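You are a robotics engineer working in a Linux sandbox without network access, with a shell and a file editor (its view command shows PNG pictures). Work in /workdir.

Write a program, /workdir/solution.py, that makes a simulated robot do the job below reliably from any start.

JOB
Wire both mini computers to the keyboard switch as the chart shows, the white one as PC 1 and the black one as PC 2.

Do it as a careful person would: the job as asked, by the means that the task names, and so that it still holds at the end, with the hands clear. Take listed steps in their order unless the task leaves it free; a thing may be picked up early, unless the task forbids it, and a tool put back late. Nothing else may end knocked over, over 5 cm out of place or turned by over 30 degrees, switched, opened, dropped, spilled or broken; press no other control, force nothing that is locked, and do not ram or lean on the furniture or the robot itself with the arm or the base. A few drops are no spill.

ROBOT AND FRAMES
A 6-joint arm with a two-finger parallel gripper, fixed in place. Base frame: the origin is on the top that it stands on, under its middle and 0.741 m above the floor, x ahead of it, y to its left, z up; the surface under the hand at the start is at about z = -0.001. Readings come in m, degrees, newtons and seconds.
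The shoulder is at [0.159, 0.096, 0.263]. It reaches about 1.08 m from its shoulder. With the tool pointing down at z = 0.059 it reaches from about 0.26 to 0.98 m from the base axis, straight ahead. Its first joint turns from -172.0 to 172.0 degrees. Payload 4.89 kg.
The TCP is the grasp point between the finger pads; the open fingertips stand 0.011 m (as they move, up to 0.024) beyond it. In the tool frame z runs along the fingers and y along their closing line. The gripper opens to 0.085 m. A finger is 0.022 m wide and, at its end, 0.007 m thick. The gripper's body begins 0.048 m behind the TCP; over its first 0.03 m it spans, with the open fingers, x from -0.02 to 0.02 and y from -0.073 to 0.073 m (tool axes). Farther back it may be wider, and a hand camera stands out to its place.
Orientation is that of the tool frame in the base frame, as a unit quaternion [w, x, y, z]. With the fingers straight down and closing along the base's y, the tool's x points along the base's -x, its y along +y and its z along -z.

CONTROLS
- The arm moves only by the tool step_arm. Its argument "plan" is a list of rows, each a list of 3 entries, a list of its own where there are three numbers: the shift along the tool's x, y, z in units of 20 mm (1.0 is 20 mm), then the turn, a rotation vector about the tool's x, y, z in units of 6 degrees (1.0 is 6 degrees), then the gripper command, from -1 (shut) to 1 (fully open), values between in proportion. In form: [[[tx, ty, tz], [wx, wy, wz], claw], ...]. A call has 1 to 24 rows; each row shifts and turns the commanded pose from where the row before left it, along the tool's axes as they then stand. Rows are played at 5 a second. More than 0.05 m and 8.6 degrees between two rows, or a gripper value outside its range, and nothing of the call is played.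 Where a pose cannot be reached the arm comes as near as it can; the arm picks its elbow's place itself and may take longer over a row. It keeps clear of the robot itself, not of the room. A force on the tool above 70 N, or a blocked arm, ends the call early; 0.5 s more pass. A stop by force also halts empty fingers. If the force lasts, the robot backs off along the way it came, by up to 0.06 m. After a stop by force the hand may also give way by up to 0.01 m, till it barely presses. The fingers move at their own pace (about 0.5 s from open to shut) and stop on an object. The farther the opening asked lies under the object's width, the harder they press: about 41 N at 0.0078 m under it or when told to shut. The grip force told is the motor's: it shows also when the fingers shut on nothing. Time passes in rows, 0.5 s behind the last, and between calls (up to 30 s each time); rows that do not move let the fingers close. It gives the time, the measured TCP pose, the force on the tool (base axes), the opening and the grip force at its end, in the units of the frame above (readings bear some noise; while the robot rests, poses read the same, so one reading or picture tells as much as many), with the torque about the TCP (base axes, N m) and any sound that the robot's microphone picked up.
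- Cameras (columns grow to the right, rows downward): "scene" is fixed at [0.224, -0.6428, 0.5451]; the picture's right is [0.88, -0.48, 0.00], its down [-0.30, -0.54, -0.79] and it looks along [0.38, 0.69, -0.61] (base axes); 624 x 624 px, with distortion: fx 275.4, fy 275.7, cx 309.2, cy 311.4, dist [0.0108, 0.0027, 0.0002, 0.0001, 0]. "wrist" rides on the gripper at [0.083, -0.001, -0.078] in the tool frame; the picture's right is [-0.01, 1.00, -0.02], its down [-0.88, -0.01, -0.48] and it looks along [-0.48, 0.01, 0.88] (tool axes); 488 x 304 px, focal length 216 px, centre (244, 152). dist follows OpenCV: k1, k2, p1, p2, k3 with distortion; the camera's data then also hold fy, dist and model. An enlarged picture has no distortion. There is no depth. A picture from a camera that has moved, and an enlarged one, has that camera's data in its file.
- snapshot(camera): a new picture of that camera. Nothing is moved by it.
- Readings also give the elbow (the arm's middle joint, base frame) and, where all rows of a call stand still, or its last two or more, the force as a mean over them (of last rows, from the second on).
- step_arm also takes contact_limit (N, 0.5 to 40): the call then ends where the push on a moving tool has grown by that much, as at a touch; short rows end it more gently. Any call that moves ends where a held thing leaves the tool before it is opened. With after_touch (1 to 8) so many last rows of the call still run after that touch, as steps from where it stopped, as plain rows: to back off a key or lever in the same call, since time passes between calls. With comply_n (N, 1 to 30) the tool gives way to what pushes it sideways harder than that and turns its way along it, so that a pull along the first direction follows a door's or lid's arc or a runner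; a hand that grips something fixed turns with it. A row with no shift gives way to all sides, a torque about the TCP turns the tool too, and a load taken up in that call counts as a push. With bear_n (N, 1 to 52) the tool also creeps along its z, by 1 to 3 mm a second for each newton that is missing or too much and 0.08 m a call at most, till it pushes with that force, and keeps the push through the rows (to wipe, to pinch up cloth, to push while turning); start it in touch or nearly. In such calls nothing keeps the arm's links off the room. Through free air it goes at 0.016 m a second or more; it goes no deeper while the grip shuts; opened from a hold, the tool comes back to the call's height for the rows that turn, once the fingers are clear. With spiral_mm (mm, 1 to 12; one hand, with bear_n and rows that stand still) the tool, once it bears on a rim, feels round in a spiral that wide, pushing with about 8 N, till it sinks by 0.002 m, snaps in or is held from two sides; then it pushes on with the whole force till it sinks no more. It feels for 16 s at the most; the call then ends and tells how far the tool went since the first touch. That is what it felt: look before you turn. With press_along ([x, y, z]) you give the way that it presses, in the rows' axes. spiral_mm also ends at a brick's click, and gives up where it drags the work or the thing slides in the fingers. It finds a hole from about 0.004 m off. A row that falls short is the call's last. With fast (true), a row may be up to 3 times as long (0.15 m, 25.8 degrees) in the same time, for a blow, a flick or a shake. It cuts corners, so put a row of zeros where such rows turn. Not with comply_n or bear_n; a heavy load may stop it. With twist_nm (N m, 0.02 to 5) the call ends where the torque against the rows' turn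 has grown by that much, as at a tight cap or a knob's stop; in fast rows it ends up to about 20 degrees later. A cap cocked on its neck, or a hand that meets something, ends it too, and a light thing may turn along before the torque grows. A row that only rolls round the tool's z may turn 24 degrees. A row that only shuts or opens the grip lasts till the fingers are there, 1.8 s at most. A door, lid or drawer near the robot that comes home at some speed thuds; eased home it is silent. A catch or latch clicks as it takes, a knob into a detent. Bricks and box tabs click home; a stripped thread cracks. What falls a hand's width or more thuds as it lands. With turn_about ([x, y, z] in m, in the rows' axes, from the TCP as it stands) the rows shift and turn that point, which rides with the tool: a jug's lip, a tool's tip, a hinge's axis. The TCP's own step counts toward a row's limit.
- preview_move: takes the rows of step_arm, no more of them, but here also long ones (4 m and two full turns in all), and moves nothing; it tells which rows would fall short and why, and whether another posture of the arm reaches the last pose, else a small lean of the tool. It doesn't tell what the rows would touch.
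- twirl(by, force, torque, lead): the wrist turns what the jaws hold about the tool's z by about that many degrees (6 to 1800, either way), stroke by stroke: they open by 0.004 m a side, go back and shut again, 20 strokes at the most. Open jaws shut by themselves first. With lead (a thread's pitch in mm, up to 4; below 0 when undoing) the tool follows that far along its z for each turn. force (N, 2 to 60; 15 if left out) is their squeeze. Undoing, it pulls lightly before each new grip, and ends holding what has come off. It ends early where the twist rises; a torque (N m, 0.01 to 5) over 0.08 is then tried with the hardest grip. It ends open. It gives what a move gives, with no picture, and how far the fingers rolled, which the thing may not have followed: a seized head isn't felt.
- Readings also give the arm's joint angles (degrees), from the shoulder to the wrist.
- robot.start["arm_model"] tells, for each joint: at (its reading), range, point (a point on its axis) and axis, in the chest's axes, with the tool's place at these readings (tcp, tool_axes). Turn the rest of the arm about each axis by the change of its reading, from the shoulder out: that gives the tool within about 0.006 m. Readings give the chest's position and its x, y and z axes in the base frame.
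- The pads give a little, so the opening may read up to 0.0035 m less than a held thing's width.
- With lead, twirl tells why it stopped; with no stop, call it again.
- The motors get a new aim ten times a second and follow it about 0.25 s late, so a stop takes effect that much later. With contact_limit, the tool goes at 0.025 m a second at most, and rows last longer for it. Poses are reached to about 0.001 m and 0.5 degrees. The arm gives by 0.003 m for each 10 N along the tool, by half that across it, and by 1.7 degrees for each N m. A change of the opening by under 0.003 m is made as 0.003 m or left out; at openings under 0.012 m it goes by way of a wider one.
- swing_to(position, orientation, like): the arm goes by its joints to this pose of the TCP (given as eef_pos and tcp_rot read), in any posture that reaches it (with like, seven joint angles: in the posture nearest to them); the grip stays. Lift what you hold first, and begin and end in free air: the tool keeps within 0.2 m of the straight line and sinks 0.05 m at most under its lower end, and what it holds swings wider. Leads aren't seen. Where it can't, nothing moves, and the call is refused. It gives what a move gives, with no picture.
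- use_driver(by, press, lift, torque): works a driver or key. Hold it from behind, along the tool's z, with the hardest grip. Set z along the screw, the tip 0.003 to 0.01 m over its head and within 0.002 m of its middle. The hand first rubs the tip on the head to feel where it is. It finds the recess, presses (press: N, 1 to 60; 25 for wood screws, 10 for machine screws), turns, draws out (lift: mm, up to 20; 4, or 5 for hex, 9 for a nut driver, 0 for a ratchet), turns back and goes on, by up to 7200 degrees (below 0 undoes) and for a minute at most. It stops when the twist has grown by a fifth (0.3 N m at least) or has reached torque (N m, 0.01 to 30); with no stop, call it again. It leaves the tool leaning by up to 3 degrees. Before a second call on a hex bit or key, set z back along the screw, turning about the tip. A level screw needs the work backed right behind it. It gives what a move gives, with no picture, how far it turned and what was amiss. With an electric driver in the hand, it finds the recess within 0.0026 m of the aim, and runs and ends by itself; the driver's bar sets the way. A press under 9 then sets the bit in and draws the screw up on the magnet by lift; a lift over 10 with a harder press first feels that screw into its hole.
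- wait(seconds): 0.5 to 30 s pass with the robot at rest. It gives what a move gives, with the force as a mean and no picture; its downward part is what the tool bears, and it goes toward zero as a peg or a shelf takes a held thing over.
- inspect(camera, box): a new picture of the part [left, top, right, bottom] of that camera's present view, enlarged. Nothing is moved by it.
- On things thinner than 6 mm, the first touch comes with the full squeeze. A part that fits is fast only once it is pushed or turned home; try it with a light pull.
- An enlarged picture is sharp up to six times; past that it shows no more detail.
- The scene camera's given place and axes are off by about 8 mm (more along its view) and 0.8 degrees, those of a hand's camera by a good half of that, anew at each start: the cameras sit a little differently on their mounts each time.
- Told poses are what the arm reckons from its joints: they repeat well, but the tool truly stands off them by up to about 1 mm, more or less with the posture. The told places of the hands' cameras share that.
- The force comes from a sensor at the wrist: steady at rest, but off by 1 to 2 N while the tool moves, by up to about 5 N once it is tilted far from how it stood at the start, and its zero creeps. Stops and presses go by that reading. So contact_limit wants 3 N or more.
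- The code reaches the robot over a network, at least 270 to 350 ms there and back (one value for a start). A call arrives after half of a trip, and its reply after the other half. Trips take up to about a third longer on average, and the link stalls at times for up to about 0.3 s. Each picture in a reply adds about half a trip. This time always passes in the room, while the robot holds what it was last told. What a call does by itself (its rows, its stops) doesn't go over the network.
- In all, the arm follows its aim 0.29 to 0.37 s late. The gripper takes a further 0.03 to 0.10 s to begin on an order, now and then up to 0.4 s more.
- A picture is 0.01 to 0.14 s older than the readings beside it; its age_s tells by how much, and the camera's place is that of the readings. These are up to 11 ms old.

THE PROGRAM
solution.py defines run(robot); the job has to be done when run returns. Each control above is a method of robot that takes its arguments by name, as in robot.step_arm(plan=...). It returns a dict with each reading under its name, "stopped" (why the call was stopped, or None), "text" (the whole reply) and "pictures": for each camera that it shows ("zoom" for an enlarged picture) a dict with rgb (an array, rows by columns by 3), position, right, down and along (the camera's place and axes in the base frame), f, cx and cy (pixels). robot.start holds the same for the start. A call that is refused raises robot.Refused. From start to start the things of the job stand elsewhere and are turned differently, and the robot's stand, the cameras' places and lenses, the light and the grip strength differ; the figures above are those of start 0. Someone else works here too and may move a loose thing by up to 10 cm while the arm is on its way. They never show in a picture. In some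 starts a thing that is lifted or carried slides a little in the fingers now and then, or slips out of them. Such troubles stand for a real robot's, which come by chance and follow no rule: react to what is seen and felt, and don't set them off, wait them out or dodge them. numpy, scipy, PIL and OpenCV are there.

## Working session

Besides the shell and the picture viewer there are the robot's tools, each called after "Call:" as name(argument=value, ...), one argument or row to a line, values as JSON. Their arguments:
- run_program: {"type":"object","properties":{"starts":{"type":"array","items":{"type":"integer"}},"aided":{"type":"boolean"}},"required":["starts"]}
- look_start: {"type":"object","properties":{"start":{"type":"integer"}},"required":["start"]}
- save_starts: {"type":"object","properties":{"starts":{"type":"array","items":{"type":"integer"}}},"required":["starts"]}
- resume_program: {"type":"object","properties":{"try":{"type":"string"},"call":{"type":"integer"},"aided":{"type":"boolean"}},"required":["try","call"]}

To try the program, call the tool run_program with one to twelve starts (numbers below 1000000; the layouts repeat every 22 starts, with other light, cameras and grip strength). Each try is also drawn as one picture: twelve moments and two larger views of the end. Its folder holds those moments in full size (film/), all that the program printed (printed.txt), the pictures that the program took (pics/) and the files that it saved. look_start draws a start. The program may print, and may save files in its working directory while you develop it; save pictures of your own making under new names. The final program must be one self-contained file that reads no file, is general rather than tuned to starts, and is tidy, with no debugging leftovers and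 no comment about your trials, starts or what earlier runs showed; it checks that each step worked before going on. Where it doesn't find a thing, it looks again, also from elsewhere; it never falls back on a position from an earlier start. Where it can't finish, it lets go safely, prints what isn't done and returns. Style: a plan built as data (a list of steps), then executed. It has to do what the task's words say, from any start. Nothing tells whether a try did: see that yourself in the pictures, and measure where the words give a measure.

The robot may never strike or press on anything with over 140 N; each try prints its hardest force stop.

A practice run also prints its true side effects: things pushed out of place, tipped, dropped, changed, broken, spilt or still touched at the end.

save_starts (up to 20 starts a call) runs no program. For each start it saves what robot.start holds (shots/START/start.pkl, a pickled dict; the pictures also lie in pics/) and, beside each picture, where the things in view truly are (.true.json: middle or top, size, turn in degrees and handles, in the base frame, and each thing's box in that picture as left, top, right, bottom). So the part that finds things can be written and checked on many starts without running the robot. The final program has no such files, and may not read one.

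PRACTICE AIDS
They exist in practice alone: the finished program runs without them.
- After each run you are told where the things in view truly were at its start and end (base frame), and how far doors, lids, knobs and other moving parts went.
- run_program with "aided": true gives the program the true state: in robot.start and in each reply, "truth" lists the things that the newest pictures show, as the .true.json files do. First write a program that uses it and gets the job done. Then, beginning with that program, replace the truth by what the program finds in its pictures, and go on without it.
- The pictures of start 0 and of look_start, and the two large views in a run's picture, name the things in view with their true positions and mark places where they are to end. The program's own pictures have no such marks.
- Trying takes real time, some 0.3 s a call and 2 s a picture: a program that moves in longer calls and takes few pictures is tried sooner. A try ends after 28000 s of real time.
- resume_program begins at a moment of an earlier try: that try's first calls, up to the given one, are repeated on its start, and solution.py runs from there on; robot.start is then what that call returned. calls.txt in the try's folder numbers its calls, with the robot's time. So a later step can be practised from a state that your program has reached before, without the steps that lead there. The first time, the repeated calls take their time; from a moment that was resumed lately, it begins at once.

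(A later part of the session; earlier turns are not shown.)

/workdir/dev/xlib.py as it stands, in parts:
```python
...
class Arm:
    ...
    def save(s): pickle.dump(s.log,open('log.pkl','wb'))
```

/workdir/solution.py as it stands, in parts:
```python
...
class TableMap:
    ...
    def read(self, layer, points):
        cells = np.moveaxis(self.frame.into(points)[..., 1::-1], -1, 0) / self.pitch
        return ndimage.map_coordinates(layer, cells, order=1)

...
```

Call:
run_program(
  starts=[124,125,126,127,128,129,130,136,144,145,154,175],
)

```text
start 124: the program ran to its end; ended at 780 s after 406 calls; force stops 0; side effects: none; picture: runs/049_start124/film.png
truly, at the start (base frame, m): red video lead middle [0.252, 0.246, -0.002]; red video plug middle [0.168, 0.18, 0.001], turned 132.0 degrees; red video plug middle [0.128, 0.213, 0.001], turned 124.0 degrees; blue usb lead middle [0.296, 0.39, -0.001]; blue usb plug middle [0.219, 0.352, 0.0], turned 66.0 degrees; blue usb plug middle [0.15, 0.415, 0.0], turned 78.0 degrees; red video lead middle [0.24, 0.448, -0.002]; red video plug middle [0.12, 0.479, 0.001], turned 59.0 degrees; red video plug middle [0.158, 0.54, 0.001], turned 59.0 degrees; blue usb lead middle [0.359, 0.581, -0.003]; blue usb plug middle [0.254, 0.578, 0.0], turned 59.0 degrees; blue usb plug middle [0.246, 0.669, 0.0], turned 67.0 degrees
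truly, at the end (base frame, m): red video lead middle [0.201, 0.327, 0.014]; red video plug middle [0.097, 0.233, 0.034], turned 95.0 degrees; red video plug middle [0.084, 0.415, 0.034], turned 94.0 degrees; blue usb lead middle [0.197, 0.38, 0.014]; blue usb plug middle [0.093, 0.279, 0.034], turned 94.0 degrees; blue usb plug middle [0.079, 0.46, 0.034], turned 94.0 degrees; red video lead middle [0.18, 0.622, 0.016]; red video plug middle [0.075, 0.522, 0.034], turned 95.0 degrees; red video plug middle [0.061, 0.702, 0.034], turned 94.0 degrees; blue usb lead middle [0.175, 0.665, 0.014]; blue usb plug middle [0.071, 0.566, 0.033], turned 95.0 degrees; blue usb plug middle [0.056, 0.748, 0.034], turned 94.0 degrees; wiring chart middle [-0.172, 0.453, 0.134], turned 95.0 degrees
Done: all eight plugs are home.

start 125: the program ran to its end; ended at 800 s after 422 calls; force stops 0; side effects: none; picture: runs/049_start125/film.png
truly, at the start (base frame, m): red video lead middle [0.473, 0.169, -0.007]; red video plug middle [0.355, 0.227, -0.004], turned 41.0 degrees; red video plug middle [0.411, 0.249, -0.004], turned 47.0 degrees; blue usb lead middle [0.357, 0.367, -0.007]; blue usb plug middle [0.236, 0.293, -0.005], turned 97.0 degrees; blue usb plug middle [0.247, 0.448, -0.005], turned 69.0 degrees; red video lead middle [0.45, 0.518, -0.007]; red video plug middle [0.318, 0.504, -0.004], turned 75.0 degrees; red video plug middle [0.374, 0.534, -0.004], turned 148.0 degrees; blue usb lead middle [0.413, 0.651, -0.007]; blue usb plug middle [0.296, 0.665, -0.005], turned 54.0 degrees; blue usb plug middle [0.313, 0.728, -0.005], turned 70.0 degrees
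truly, at the end (base frame, m): red video lead middle [0.321, 0.299, 0.009]; red video plug middle [0.205, 0.205, 0.028], turned 87.0 degrees; red video plug middle [0.218, 0.388, 0.028], turned 86.0 degrees; blue usb lead middle [0.325, 0.339, 0.009]; blue usb plug middle [0.207, 0.25, 0.028], turned 86.0 degrees; blue usb plug middle [0.22, 0.432, 0.028], turned 86.0 degrees; red video lead middle [0.34, 0.568, 0.008]; red video plug middle [0.225, 0.493, 0.028], turned 86.0 degrees; red video plug middle [0.236, 0.674, 0.028], turned 86.0 degrees; blue usb lead middle [0.344, 0.623, 0.009]; blue usb plug middle [0.226, 0.536, 0.028], turned 86.0 degrees; blue usb plug middle [0.238, 0.719, 0.028], turned 86.0 degrees
Done: all eight plugs are home.

start 126: the program ran to its end; ended at 906 s after 476 calls; force stops 0; side effects: none; picture: runs/049_start126/film.png
truly, at the start (base frame, m): red video lead middle [0.271, 0.153, -0.003]; red video plug middle [0.152, 0.218, 0.001], turned 67.0 degrees; red video plug middle [0.217, 0.239, 0.001], turned 53.0 degrees; blue usb lead middle [0.254, 0.31, -0.003]; blue usb plug middle [0.115, 0.326, 0.0], turned 65.0 degrees; blue usb plug middle [0.171, 0.344, 0.0], turned 91.0 degrees; red video lead middle [0.251, 0.633, -0.003]; red video plug middle [0.218, 0.54, 0.001], turned 112.0 degrees; red video plug middle [0.106, 0.593, 0.001], turned 96.0 degrees; blue usb lead middle [0.284, 0.646, 0.0]; blue usb plug middle [0.151, 0.672, 0.0], turned 76.0 degrees; blue usb plug middle [0.211, 0.718, 0.0], turned 36.0 degrees; wiring chart middle [-0.123, 0.575, 0.13], turned 95.0 degrees
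truly, at the end (base frame, m): red video lead middle [0.234, 0.324, 0.013]; red video plug middle [0.129, 0.23, 0.033], turned 94.0 degrees; red video plug middle [0.118, 0.413, 0.033], turned 93.0 degrees; blue usb lead middle [0.229, 0.382, 0.013]; blue usb plug middle [0.125, 0.275, 0.033], turned 94.0 degrees; blue usb plug middle [0.114, 0.456, 0.032], turned 94.0 degrees; red video lead middle [0.215, 0.615, 0.013]; red video plug middle [0.111, 0.517, 0.032], turned 94.0 degrees; red video plug middle [0.099, 0.698, 0.033], turned 94.0 degrees; blue usb lead middle [0.211, 0.667, 0.014]; blue usb plug middle [0.108, 0.56, 0.033], turned 94.0 degrees; blue usb plug middle [0.096, 0.743, 0.033], turned 93.0 degrees; wiring chart middle [-0.123, 0.575, 0.13], turned 95.0 degrees
the USB socket of the white computer: something lay under a finger
Done: all eight plugs are home.

start 127: the program ran to its end; ended at 815 s after 441 calls; force stops 0; side effects: none; picture: runs/049_start127/film.png
truly, at the start (base frame, m): red video lead middle [0.275, 0.158, 0.002]; red video plug middle [0.127, 0.139, 0.005], turned 89.0 degrees; red video plug middle [0.198, 0.206, 0.005], turned 105.0 degrees; blue usb lead middle [0.293, 0.362, 0.002]; blue usb plug middle [0.164, 0.31, 0.004], turned 92.0 degrees; blue usb plug middle [0.187, 0.408, 0.004], turned 103.0 degrees; red video lead middle [0.316, 0.604, 0.002]; red video plug middle [0.225, 0.515, 0.005], turned 137.0 degrees; red video plug middle [0.193, 0.61, 0.005], turned 111.0 degrees; blue usb lead middle [0.282, 0.683, 0.002]; blue usb plug middle [0.164, 0.64, 0.004], turned 113.0 degrees; blue usb plug middle [0.169, 0.685, 0.004], turned 100.0 degrees
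truly, at the end (base frame, m): red video lead middle [0.269, 0.31, 0.019]; red video plug middle [0.157, 0.22, 0.038], turned 90.0 degrees; red video plug middle [0.158, 0.403, 0.038], turned 90.0 degrees; blue usb lead middle [0.269, 0.354, 0.018]; blue usb plug middle [0.156, 0.266, 0.038], turned 90.0 degrees; blue usb plug middle [0.158, 0.447, 0.038], turned 90.0 degrees; red video lead middle [0.271, 0.593, 0.018]; red video plug middle [0.159, 0.509, 0.038], turned 90.0 degrees; red video plug middle [0.16, 0.69, 0.038], turned 90.0 degrees; blue usb lead middle [0.27, 0.645, 0.019]; blue usb plug middle [0.158, 0.553, 0.038], turned 90.0 degrees; blue usb plug middle [0.159, 0.736, 0.038], turned 90.0 degrees
Done: all eight plugs are home.

start 128: the program ran to its end; ended at 926 s after 480 calls; force stops 0; side effects: none; picture: runs/049_start128/film.png
truly, at the start (base frame, m): red video lead middle [0.21, 0.134, -0.001]; red video plug middle [0.137, 0.221, 0.003], turned 16.0 degrees; red video plug middle [0.179, 0.252, 0.003], turned 7.0 degrees; blue usb lead middle [0.325, 0.37, 0.0]; blue usb plug middle [0.215, 0.392, 0.002], turned 56.0 degrees; blue usb plug middle [0.238, 0.464, 0.002], turned 24.0 degrees; red video lead middle [0.264, 0.518, -0.001]; red video plug middle [0.123, 0.506, 0.003], turned 83.0 degrees; red video plug middle [0.179, 0.582, 0.003], turned 88.0 degrees; blue usb lead middle [0.234, 0.809, -0.001]; blue usb plug middle [0.16, 0.752, 0.002], turned 161.0 degrees; wiring chart middle [-0.13, 0.537, 0.133], turned 92.0 degrees
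truly, at the end (base frame, m): red video lead middle [0.229, 0.336, 0.015]; red video plug middle [0.124, 0.235, 0.034], turned 94.0 degrees; red video plug middle [0.113, 0.419, 0.034], turned 93.0 degrees; blue usb lead middle [0.223, 0.39, 0.015]; blue usb plug middle [0.121, 0.28, 0.034], turned 94.0 degrees; blue usb plug middle [0.109, 0.463, 0.034], turned 94.0 degrees; red video lead middle [0.211, 0.617, 0.015]; red video plug middle [0.106, 0.522, 0.034], turned 94.0 degrees; red video plug middle [0.094, 0.704, 0.034], turned 94.0 degrees; blue usb lead middle [0.207, 0.665, 0.015]; blue usb plug middle [0.103, 0.565, 0.034], turned 94.0 degrees; blue usb plug middle [0.09, 0.749, 0.034], turned 94.0 degrees; wiring chart middle [-0.13, 0.537, 0.133], turned 92.0 degrees
Done: all eight plugs are home.

start 129: the program ran to its end; ended at 1084 s after 592 calls; force stops 0; side effects: none; picture: runs/049_start129/film.png
truly, at the start (base frame, m): red video lead middle [0.434, 0.064, -0.004]; red video plug middle [0.336, 0.135, 0.0], turned 29.0 degrees; red video plug middle [0.369, 0.16, 0.0], turned 56.0 degrees; blue usb lead middle [0.576, 0.145, -0.004]; blue usb plug middle [0.46, 0.183, -0.001], turned 69.0 degrees; blue usb plug middle [0.53, 0.274, -0.001], turned 30.0 degrees; red video lead middle [0.577, 0.349, -0.004]; red video plug middle [0.436, 0.346, 0.0], turned 81.0 degrees; red video plug middle [0.488, 0.385, 0.0], turned 100.0 degrees; blue usb lead middle [0.764, 0.48, -0.004]; blue usb plug middle [0.642, 0.474, -0.001], turned 75.0 degrees; blue usb plug middle [0.653, 0.52, -0.001], turned 96.0 degrees; wiring chart middle [0.185, 0.428, 0.122], turned 46.0 degrees
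truly, at the end (base frame, m): red video lead middle [0.375, 0.136, 0.013]; red video plug middle [0.231, 0.14, 0.034], turned 49.0 degrees; red video plug middle [0.349, 0.277, 0.034], turned 49.0 degrees; blue usb lead middle [0.405, 0.171, 0.014]; blue usb plug middle [0.262, 0.177, 0.034], turned 50.0 degrees; blue usb plug middle [0.378, 0.313, 0.034], turned 49.0 degrees; red video lead middle [0.562, 0.353, 0.013]; red video plug middle [0.421, 0.361, 0.034], turned 49.0 degrees; red video plug middle [0.537, 0.496, 0.034], turned 49.0 degrees; blue usb lead middle [0.594, 0.392, 0.014]; blue usb plug middle [0.45, 0.396, 0.034], turned 49.0 degrees; blue usb plug middle [0.568, 0.533, 0.034], turned 49.0 degrees
the video socket of the black computer: the plug did not go in
the video socket of the black computer: the plug did not go in
Done: all eight plugs are home.

start 130: the program ran to its end; ended at 869 s after 472 calls; force stops 0; side effects: none; picture: runs/049_start130/film.png
truly, at the start (base frame, m): red video lead middle [0.329, 0.245, -0.007]; red video plug middle [0.219, 0.254, -0.004], turned 82.0 degrees; red video plug middle [0.211, 0.279, -0.004], turned 82.0 degrees; blue usb lead middle [0.284, 0.437, -0.007]; blue usb plug middle [0.259, 0.322, -0.005], turned 137.0 degrees; blue usb plug middle [0.141, 0.395, -0.005], turned 114.0 degrees; red video lead middle [0.297, 0.611, -0.006]; red video plug middle [0.169, 0.544, -0.004], turned 109.0 degrees; red video plug middle [0.193, 0.651, -0.004], turned 100.0 degrees; blue usb lead middle [0.212, 0.66, -0.007]; blue usb plug middle [0.102, 0.661, -0.005], turned 66.0 degrees; blue usb plug middle [0.094, 0.706, -0.005], turned 77.0 degrees; wiring chart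 middle [-0.144, 0.571, 0.119], turned 96.0 degrees
truly, at the end (base frame, m): red video lead middle [0.22, 0.331, 0.009]; blue usb lead middle [0.216, 0.378, 0.009]; red video lead middle [0.199, 0.617, 0.009]; red video plug middle [0.094, 0.52, 0.028], turned 94.0 degrees; red video plug middle [0.08, 0.701, 0.028], turned 94.0 degrees; blue usb lead middle [0.194, 0.663, 0.009]; blue usb plug middle [0.09, 0.563, 0.028], turned 94.0 degrees; blue usb plug middle [0.076, 0.746, 0.028], turned 94.0 degrees; wiring chart middle [-0.144, 0.571, 0.119], turned 96.0 degrees
the video socket of PC 1: something lay under a finger
Done: all eight plugs are home.

start 136: the program ran to its end; ended at 802 s after 430 calls; force stops 0; side effects: none; picture: runs/049_start136/film.png
truly, at the start (base frame, m): red video lead middle [0.38, -0.345, 0.002]; red video plug middle [0.298, -0.227, 0.005], turned 42.0 degrees; red video plug middle [0.378, -0.258, 0.005], turned 46.0 degrees; blue usb lead middle [0.439, -0.199, 0.002]; blue usb plug middle [0.368, -0.091, 0.004], turned 27.0 degrees; blue usb plug middle [0.417, -0.09, 0.004], turned 28.0 degrees; red video lead middle [0.556, -0.212, 0.002]; red video plug middle [0.528, -0.116, 0.005], turned -31.0 degrees; red video plug middle [0.56, -0.082, 0.005], turned 9.0 degrees; blue usb lead middle [0.718, -0.138, 0.002]; blue usb plug middle [0.705, -0.035, 0.004], turned -26.0 degrees; blue usb plug middle [0.793, -0.018, 0.004], turned -22.0 degrees
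truly, at the end (base frame, m): red video lead middle [0.332, -0.166, 0.019]; red video plug middle [0.236, -0.064, 0.037], turned 6.0 degrees; red video plug middle [0.419, -0.047, 0.037], turned 5.0 degrees; blue usb lead middle [0.387, -0.161, 0.018]; blue usb plug middle [0.281, -0.059, 0.038], turned 6.0 degrees; blue usb plug middle [0.463, -0.042, 0.037], turned 5.0 degrees; red video lead middle [0.627, -0.139, 0.018]; red video plug middle [0.523, -0.037, 0.037], turned 5.0 degrees; red video plug middle [0.704, -0.02, 0.038], turned 5.0 degrees; blue usb lead middle [0.671, -0.134, 0.019]; blue usb plug middle [0.566, -0.032, 0.038], turned 6.0 degrees; blue usb plug middle [0.749, -0.014, 0.037], turned 5.0 degrees
Done: all eight plugs are home.

start 144: the program ran to its end; ended at 843 s after 435 calls; force stops 0; side effects: none; picture: runs/049_start144/film.png
truly, at the start (base frame, m): red video lead middle [0.361, 0.229, 0.0]; red video plug middle [0.204, 0.201, 0.003], turned 99.0 degrees; red video plug middle [0.299, 0.31, 0.003], turned 93.0 degrees; blue usb lead middle [0.32, 0.404, 0.0]; blue usb plug middle [0.221, 0.35, 0.002], turned 89.0 degrees; blue usb plug middle [0.189, 0.41, 0.002], turned 105.0 degrees; red video lead middle [0.391, 0.508, 0.001]; red video plug middle [0.311, 0.405, 0.004], turned 130.0 degrees; red video plug middle [0.256, 0.517, 0.003], turned 112.0 degrees; blue usb lead middle [0.369, 0.767, 0.0]
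truly, at the end (base frame, m): red video lead middle [0.283, 0.291, 0.017]; red video plug middle [0.168, 0.214, 0.037], turned 87.0 degrees; red video plug middle [0.177, 0.396, 0.037], turned 87.0 degrees; blue usb lead middle [0.286, 0.347, 0.018]; blue usb plug middle [0.169, 0.262, 0.037], turned 87.0 degrees; blue usb plug middle [0.178, 0.441, 0.037], turned 87.0 degrees; red video lead middle [0.299, 0.585, 0.017]; red video plug middle [0.183, 0.505, 0.037], turned 87.0 degrees; red video plug middle [0.192, 0.684, 0.037], turned 87.0 degrees; blue usb lead middle [0.301, 0.636, 0.017]; blue usb plug middle [0.184, 0.55, 0.037], turned 87.0 degrees; blue usb plug middle [0.193, 0.731, 0.037], turned 87.0 degrees
Done: all eight plugs are home.

start 145: the program ran to its end; ended at 834 s after 454 calls; force stops 0; side effects: none; picture: runs/049_start145/film.png
truly, at the start (base frame, m): red video lead middle [0.343, 0.197, -0.001]; red video plug middle [0.207, 0.18, 0.002], turned 88.0 degrees; red video plug middle [0.245, 0.246, 0.002], turned 90.0 degrees; blue usb lead middle [0.355, 0.275, 0.001]; blue usb plug middle [0.221, 0.29, 0.002], turned 74.0 degrees; blue usb plug middle [0.285, 0.379, 0.002], turned 50.0 degrees; red video lead middle [0.369, 0.431, -0.001]; red video plug middle [0.256, 0.429, 0.002], turned 96.0 degrees; red video plug middle [0.249, 0.453, 0.002], turned 86.0 degrees; blue usb lead middle [0.309, 0.54, -0.001]; blue usb plug middle [0.212, 0.602, 0.002], turned 9.0 degrees; blue usb plug middle [0.271, 0.666, 0.002], turned 39.0 degrees
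truly, at the end (base frame, m): red video lead middle [0.286, 0.266, 0.016]; red video plug middle [0.168, 0.185, 0.036], turned 86.0 degrees; red video plug middle [0.18, 0.366, 0.036], turned 86.0 degrees; blue usb lead middle [0.288, 0.318, 0.016]; blue usb plug middle [0.17, 0.232, 0.035], turned 86.0 degrees; blue usb plug middle [0.182, 0.412, 0.036], turned 86.0 degrees; red video lead middle [0.305, 0.558, 0.016]; red video plug middle [0.187, 0.475, 0.036], turned 86.0 degrees; red video plug middle [0.199, 0.654, 0.036], turned 86.0 degrees; blue usb lead middle [0.307, 0.608, 0.016]; blue usb plug middle [0.189, 0.52, 0.036], turned 86.0 degrees; blue usb plug middle [0.202, 0.701, 0.036], turned 86.0 degrees; wiring chart middle [-0.068, 0.46, 0.135], turned 86.0 degrees
Done: all eight plugs are home.

start 154: the program ran to its end; ended at 890 s after 471 calls; force stops 0; side effects: none; picture: runs/049_start154/film.png
truly, at the start (base frame, m): red video lead middle [0.207, -0.295, 0.001]; red video plug middle [0.273, -0.164, 0.005], turned -45.0 degrees; red video plug middle [0.301, -0.268, 0.005], turned -14.0 degrees; blue usb lead middle [0.373, -0.242, 0.001]; blue usb plug middle [0.328, -0.122, 0.004], turned 10.0 degrees; blue usb plug middle [0.418, -0.127, 0.004], turned -17.0 degrees; red video lead middle [0.541, -0.248, 0.003]; red video plug middle [0.506, -0.128, 0.005], turned -13.0 degrees; red video plug middle [0.59, -0.138, 0.005], turned 4.0 degrees; blue usb lead middle [0.633, -0.324, 0.001]; blue usb plug middle [0.584, -0.196, 0.004], turned 12.0 degrees; blue usb plug middle [0.732, -0.23, 0.004], turned -33.0 degrees
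truly, at the end (base frame, m): red video lead middle [0.284, -0.213, 0.017]; red video plug middle [0.206, -0.098, 0.036], turned -3.0 degrees; red video plug middle [0.39, -0.109, 0.036], turned -3.0 degrees; blue usb lead middle [0.34, -0.216, 0.017]; blue usb plug middle [0.251, -0.1, 0.036], turned -3.0 degrees; blue usb plug middle [0.433, -0.111, 0.036], turned -3.0 degrees; red video lead middle [0.584, -0.23, 0.019]; red video plug middle [0.493, -0.115, 0.036], turned -3.0 degrees; red video plug middle [0.675, -0.125, 0.036], turned -3.0 degrees; blue usb lead middle [0.617, -0.232, 0.017]; blue usb plug middle [0.536, -0.117, 0.036], turned -3.0 degrees; blue usb plug middle [0.72, -0.127, 0.036], turned -3.0 degrees; wiring chart middle [0.471, 0.138, 0.13], turned -3.0 degrees
Done: all eight plugs are home.

start 175: the program ran to its end; ended at 1125 s after 561 calls; force stops 0; side effects: none; picture: runs/049_start175/film.png
truly, at the start (base frame, m): red video lead middle [0.206, -0.327, -0.003]; red video plug middle [0.197, -0.25, 0.0], turned -59.0 degrees; red video plug middle [0.256, -0.195, 0.0], turned -20.0 degrees; blue usb lead middle [0.441, -0.268, 0.002]; blue usb plug middle [0.32, -0.178, -0.001], turned 52.0 degrees; blue usb plug middle [0.415, -0.217, 0.002], turned 56.0 degrees; red video lead middle [0.509, -0.277, -0.002]; red video plug middle [0.472, -0.16, 0.001], turned 1.0 degrees; red video plug middle [0.544, -0.159, 0.0], turned 0.0 degrees; blue usb lead middle [0.59, -0.291, -0.001]; blue usb plug middle [0.646, -0.197, -0.001], turned -64.0 degrees; blue usb plug middle [0.71, -0.231, -0.001], turned -51.0 degrees
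truly, at the end (base frame, m): red video lead middle [0.282, -0.18, 0.038]; red video plug middle [0.181, -0.071, 0.032], turned 1.0 degrees; red video plug middle [0.365, -0.07, 0.032], turned 0.0 degrees; blue usb lead middle [0.349, -0.163, 0.013]; blue usb plug middle [0.226, -0.069, 0.032], turned 1.0 degrees; blue usb plug middle [0.408, -0.069, 0.032], turned 1.0 degrees; red video lead middle [0.527, -0.167, 0.012]; red video plug middle [0.469, -0.069, 0.032], turned 0.0 degrees; red video plug middle [0.651, -0.067, 0.032], turned 0.0 degrees; blue usb lead middle [0.604, -0.178, 0.013]; blue usb plug middle [0.512, -0.068, 0.032], turned 1.0 degrees; blue usb plug middle [0.696, -0.066, 0.032], turned 0.0 degrees
the video socket of the white computer: the plug did not go in
Done: all eight plugs are home.
```

```bash
cd /workdir && md5sum solution.py && wc -l solution.py && python -c "import ast;ast.parse(open('solution.py').read());print('ok')" && grep -nE "open\(|imwrite|\.save\(|truth|pickle" solution.py; python - <<'E'
import glob
from PIL import Image, ImageDraw
S=[124,125,126,127,128,129,130,136,144,145,154,175]
M=Image.new('RGB',(176*8,110*len(S)))
for i,s in enumerate(S):
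    fs=sorted(glob.glob(f'/workdir/runs/049_start{s}/pics/*_zoom.png'))[-8:]
    for j,f in enumerate(fs):
        M.paste(Image.open(f).convert('RGB').resize((176,110)),(176*j,110*i))
    ImageDraw.Draw(M).text((2,110*i+2),str(s),fill=(255,255,0))
M.save('/tmp/m049.png')
E
ls runs/049_start130 runs/049_start130/film; ls runs | tail -30
```

```text
0056cd09ec673784dd5219bc7f3dbf62  solution.py
1913 solution.py
ok
runs/049_start130:
calls.txt
film
film.png
pics
printed.txt
solution.py

runs/049_start130/film:
00_0s.png
01_43s.png
02_65s.png
03_110s.png
04_160s.png
05_203s.png
06_283s.png
07_352s.png
08_487s.png
09_669s.png
10_744s.png
11_869s.png
046_start3
046_start77
046_start78
046_start88
047_start112
047_start113
047_start114
047_start115
047_start116
047_start117
047_start118
047_start119
047_start120
047_start121
047_start132
047_start153
048_start114
048_start153
049_start124
049_start125
049_start126
049_start127
049_start128
049_start129
049_start130
049_start136
049_start144
049_start145
049_start154
049_start175
```

View /tmp/m049.png

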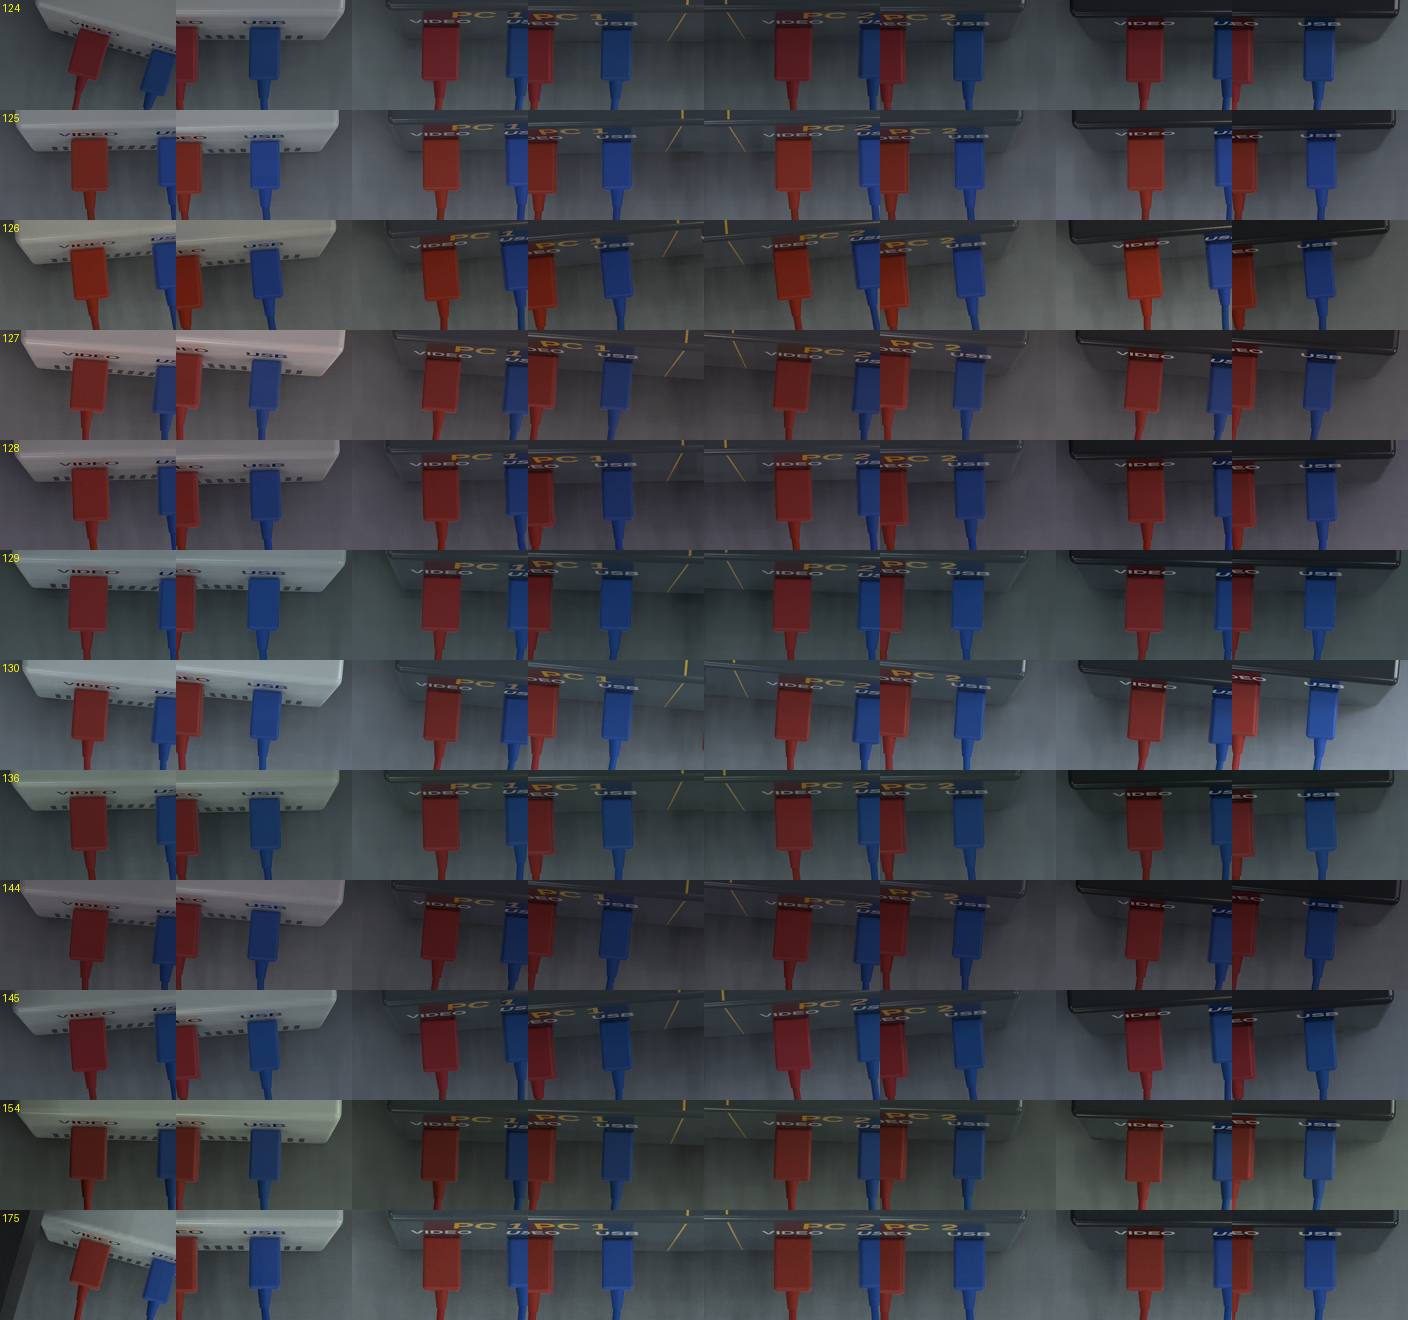

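View /workdir/runs/049_start130/film.png

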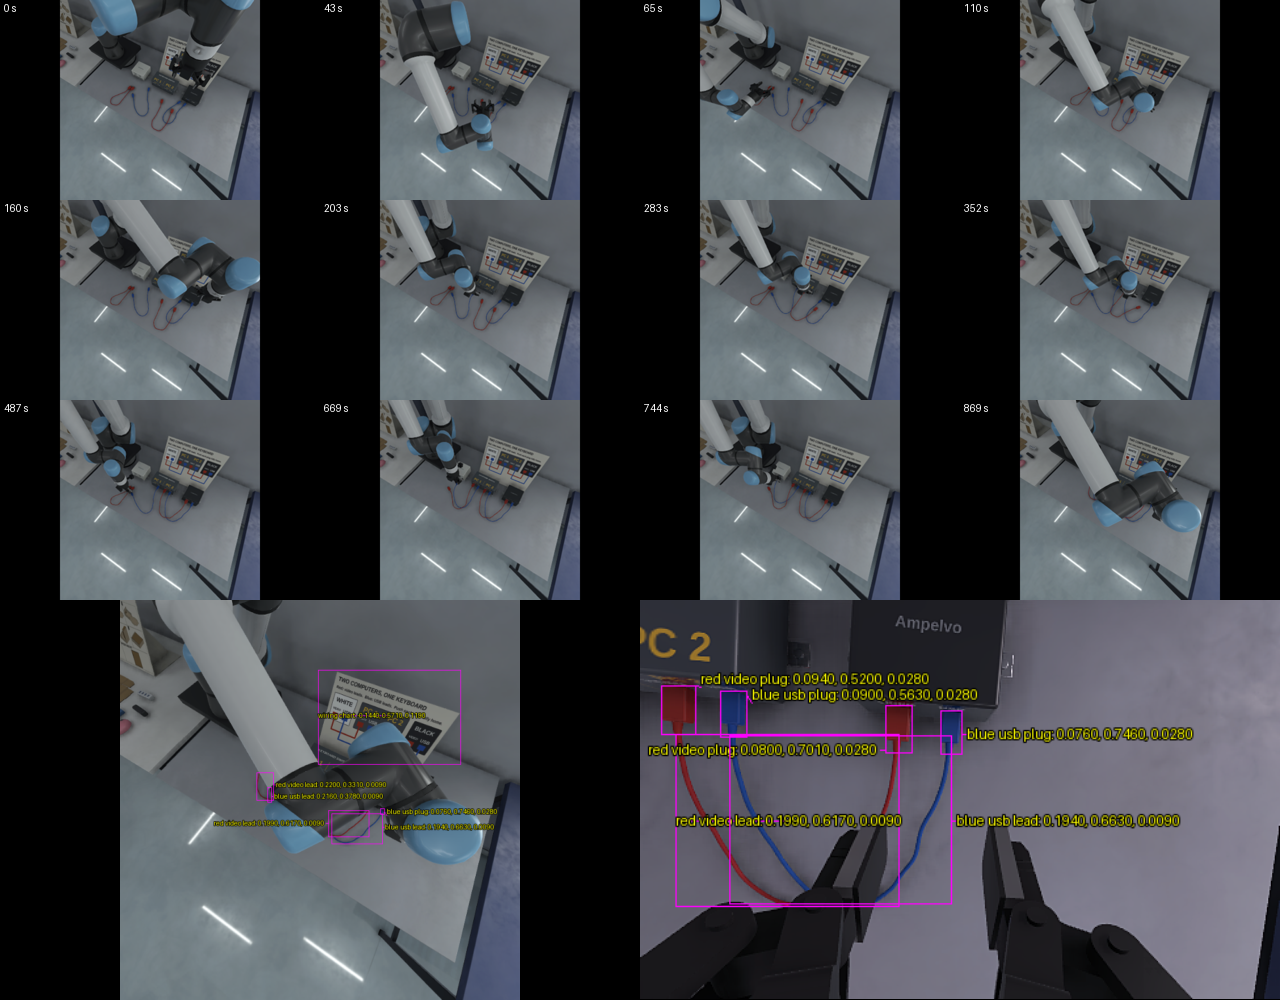

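```bash
cd /workdir && for s in 124 125 126 127 128 129 130 136 144 145 154 175; do echo "== $s $(md5sum < runs/049_start$s/solution.py)"; cat runs/049_start$s/printed.txt | tail -8; done
```

```text
== 124 0056cd09ec673784dd5219bc7f3dbf62  -
Done: all eight plugs are home.
== 125 0056cd09ec673784dd5219bc7f3dbf62  -
Done: all eight plugs are home.
== 126 0056cd09ec673784dd5219bc7f3dbf62  -
the USB socket of the white computer: something lay under a finger
Done: all eight plugs are home.
== 127 0056cd09ec673784dd5219bc7f3dbf62  -
Done: all eight plugs are home.
== 128 0056cd09ec673784dd5219bc7f3dbf62  -
Done: all eight plugs are home.
== 129 0056cd09ec673784dd5219bc7f3dbf62  -
the video socket of the black computer: the plug did not go in
the video socket of the black computer: the plug did not go in
Done: all eight plugs are home.
== 130 0056cd09ec673784dd5219bc7f3dbf62  -
the video socket of PC 1: something lay under a finger
Done: all eight plugs are home.
== 136 0056cd09ec673784dd5219bc7f3dbf62  -
Done: all eight plugs are home.
== 144 0056cd09ec673784dd5219bc7f3dbf62  -
Done: all eight plugs are home.
== 145 0056cd09ec673784dd5219bc7f3dbf62  -
Done: all eight plugs are home.
== 154 0056cd09ec673784dd5219bc7f3dbf62  -
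Done: all eight plugs are home.
== 175 0056cd09ec673784dd5219bc7f3dbf62  -
the video socket of the white computer: the plug did not go in
Done: all eight plugs are home.
```

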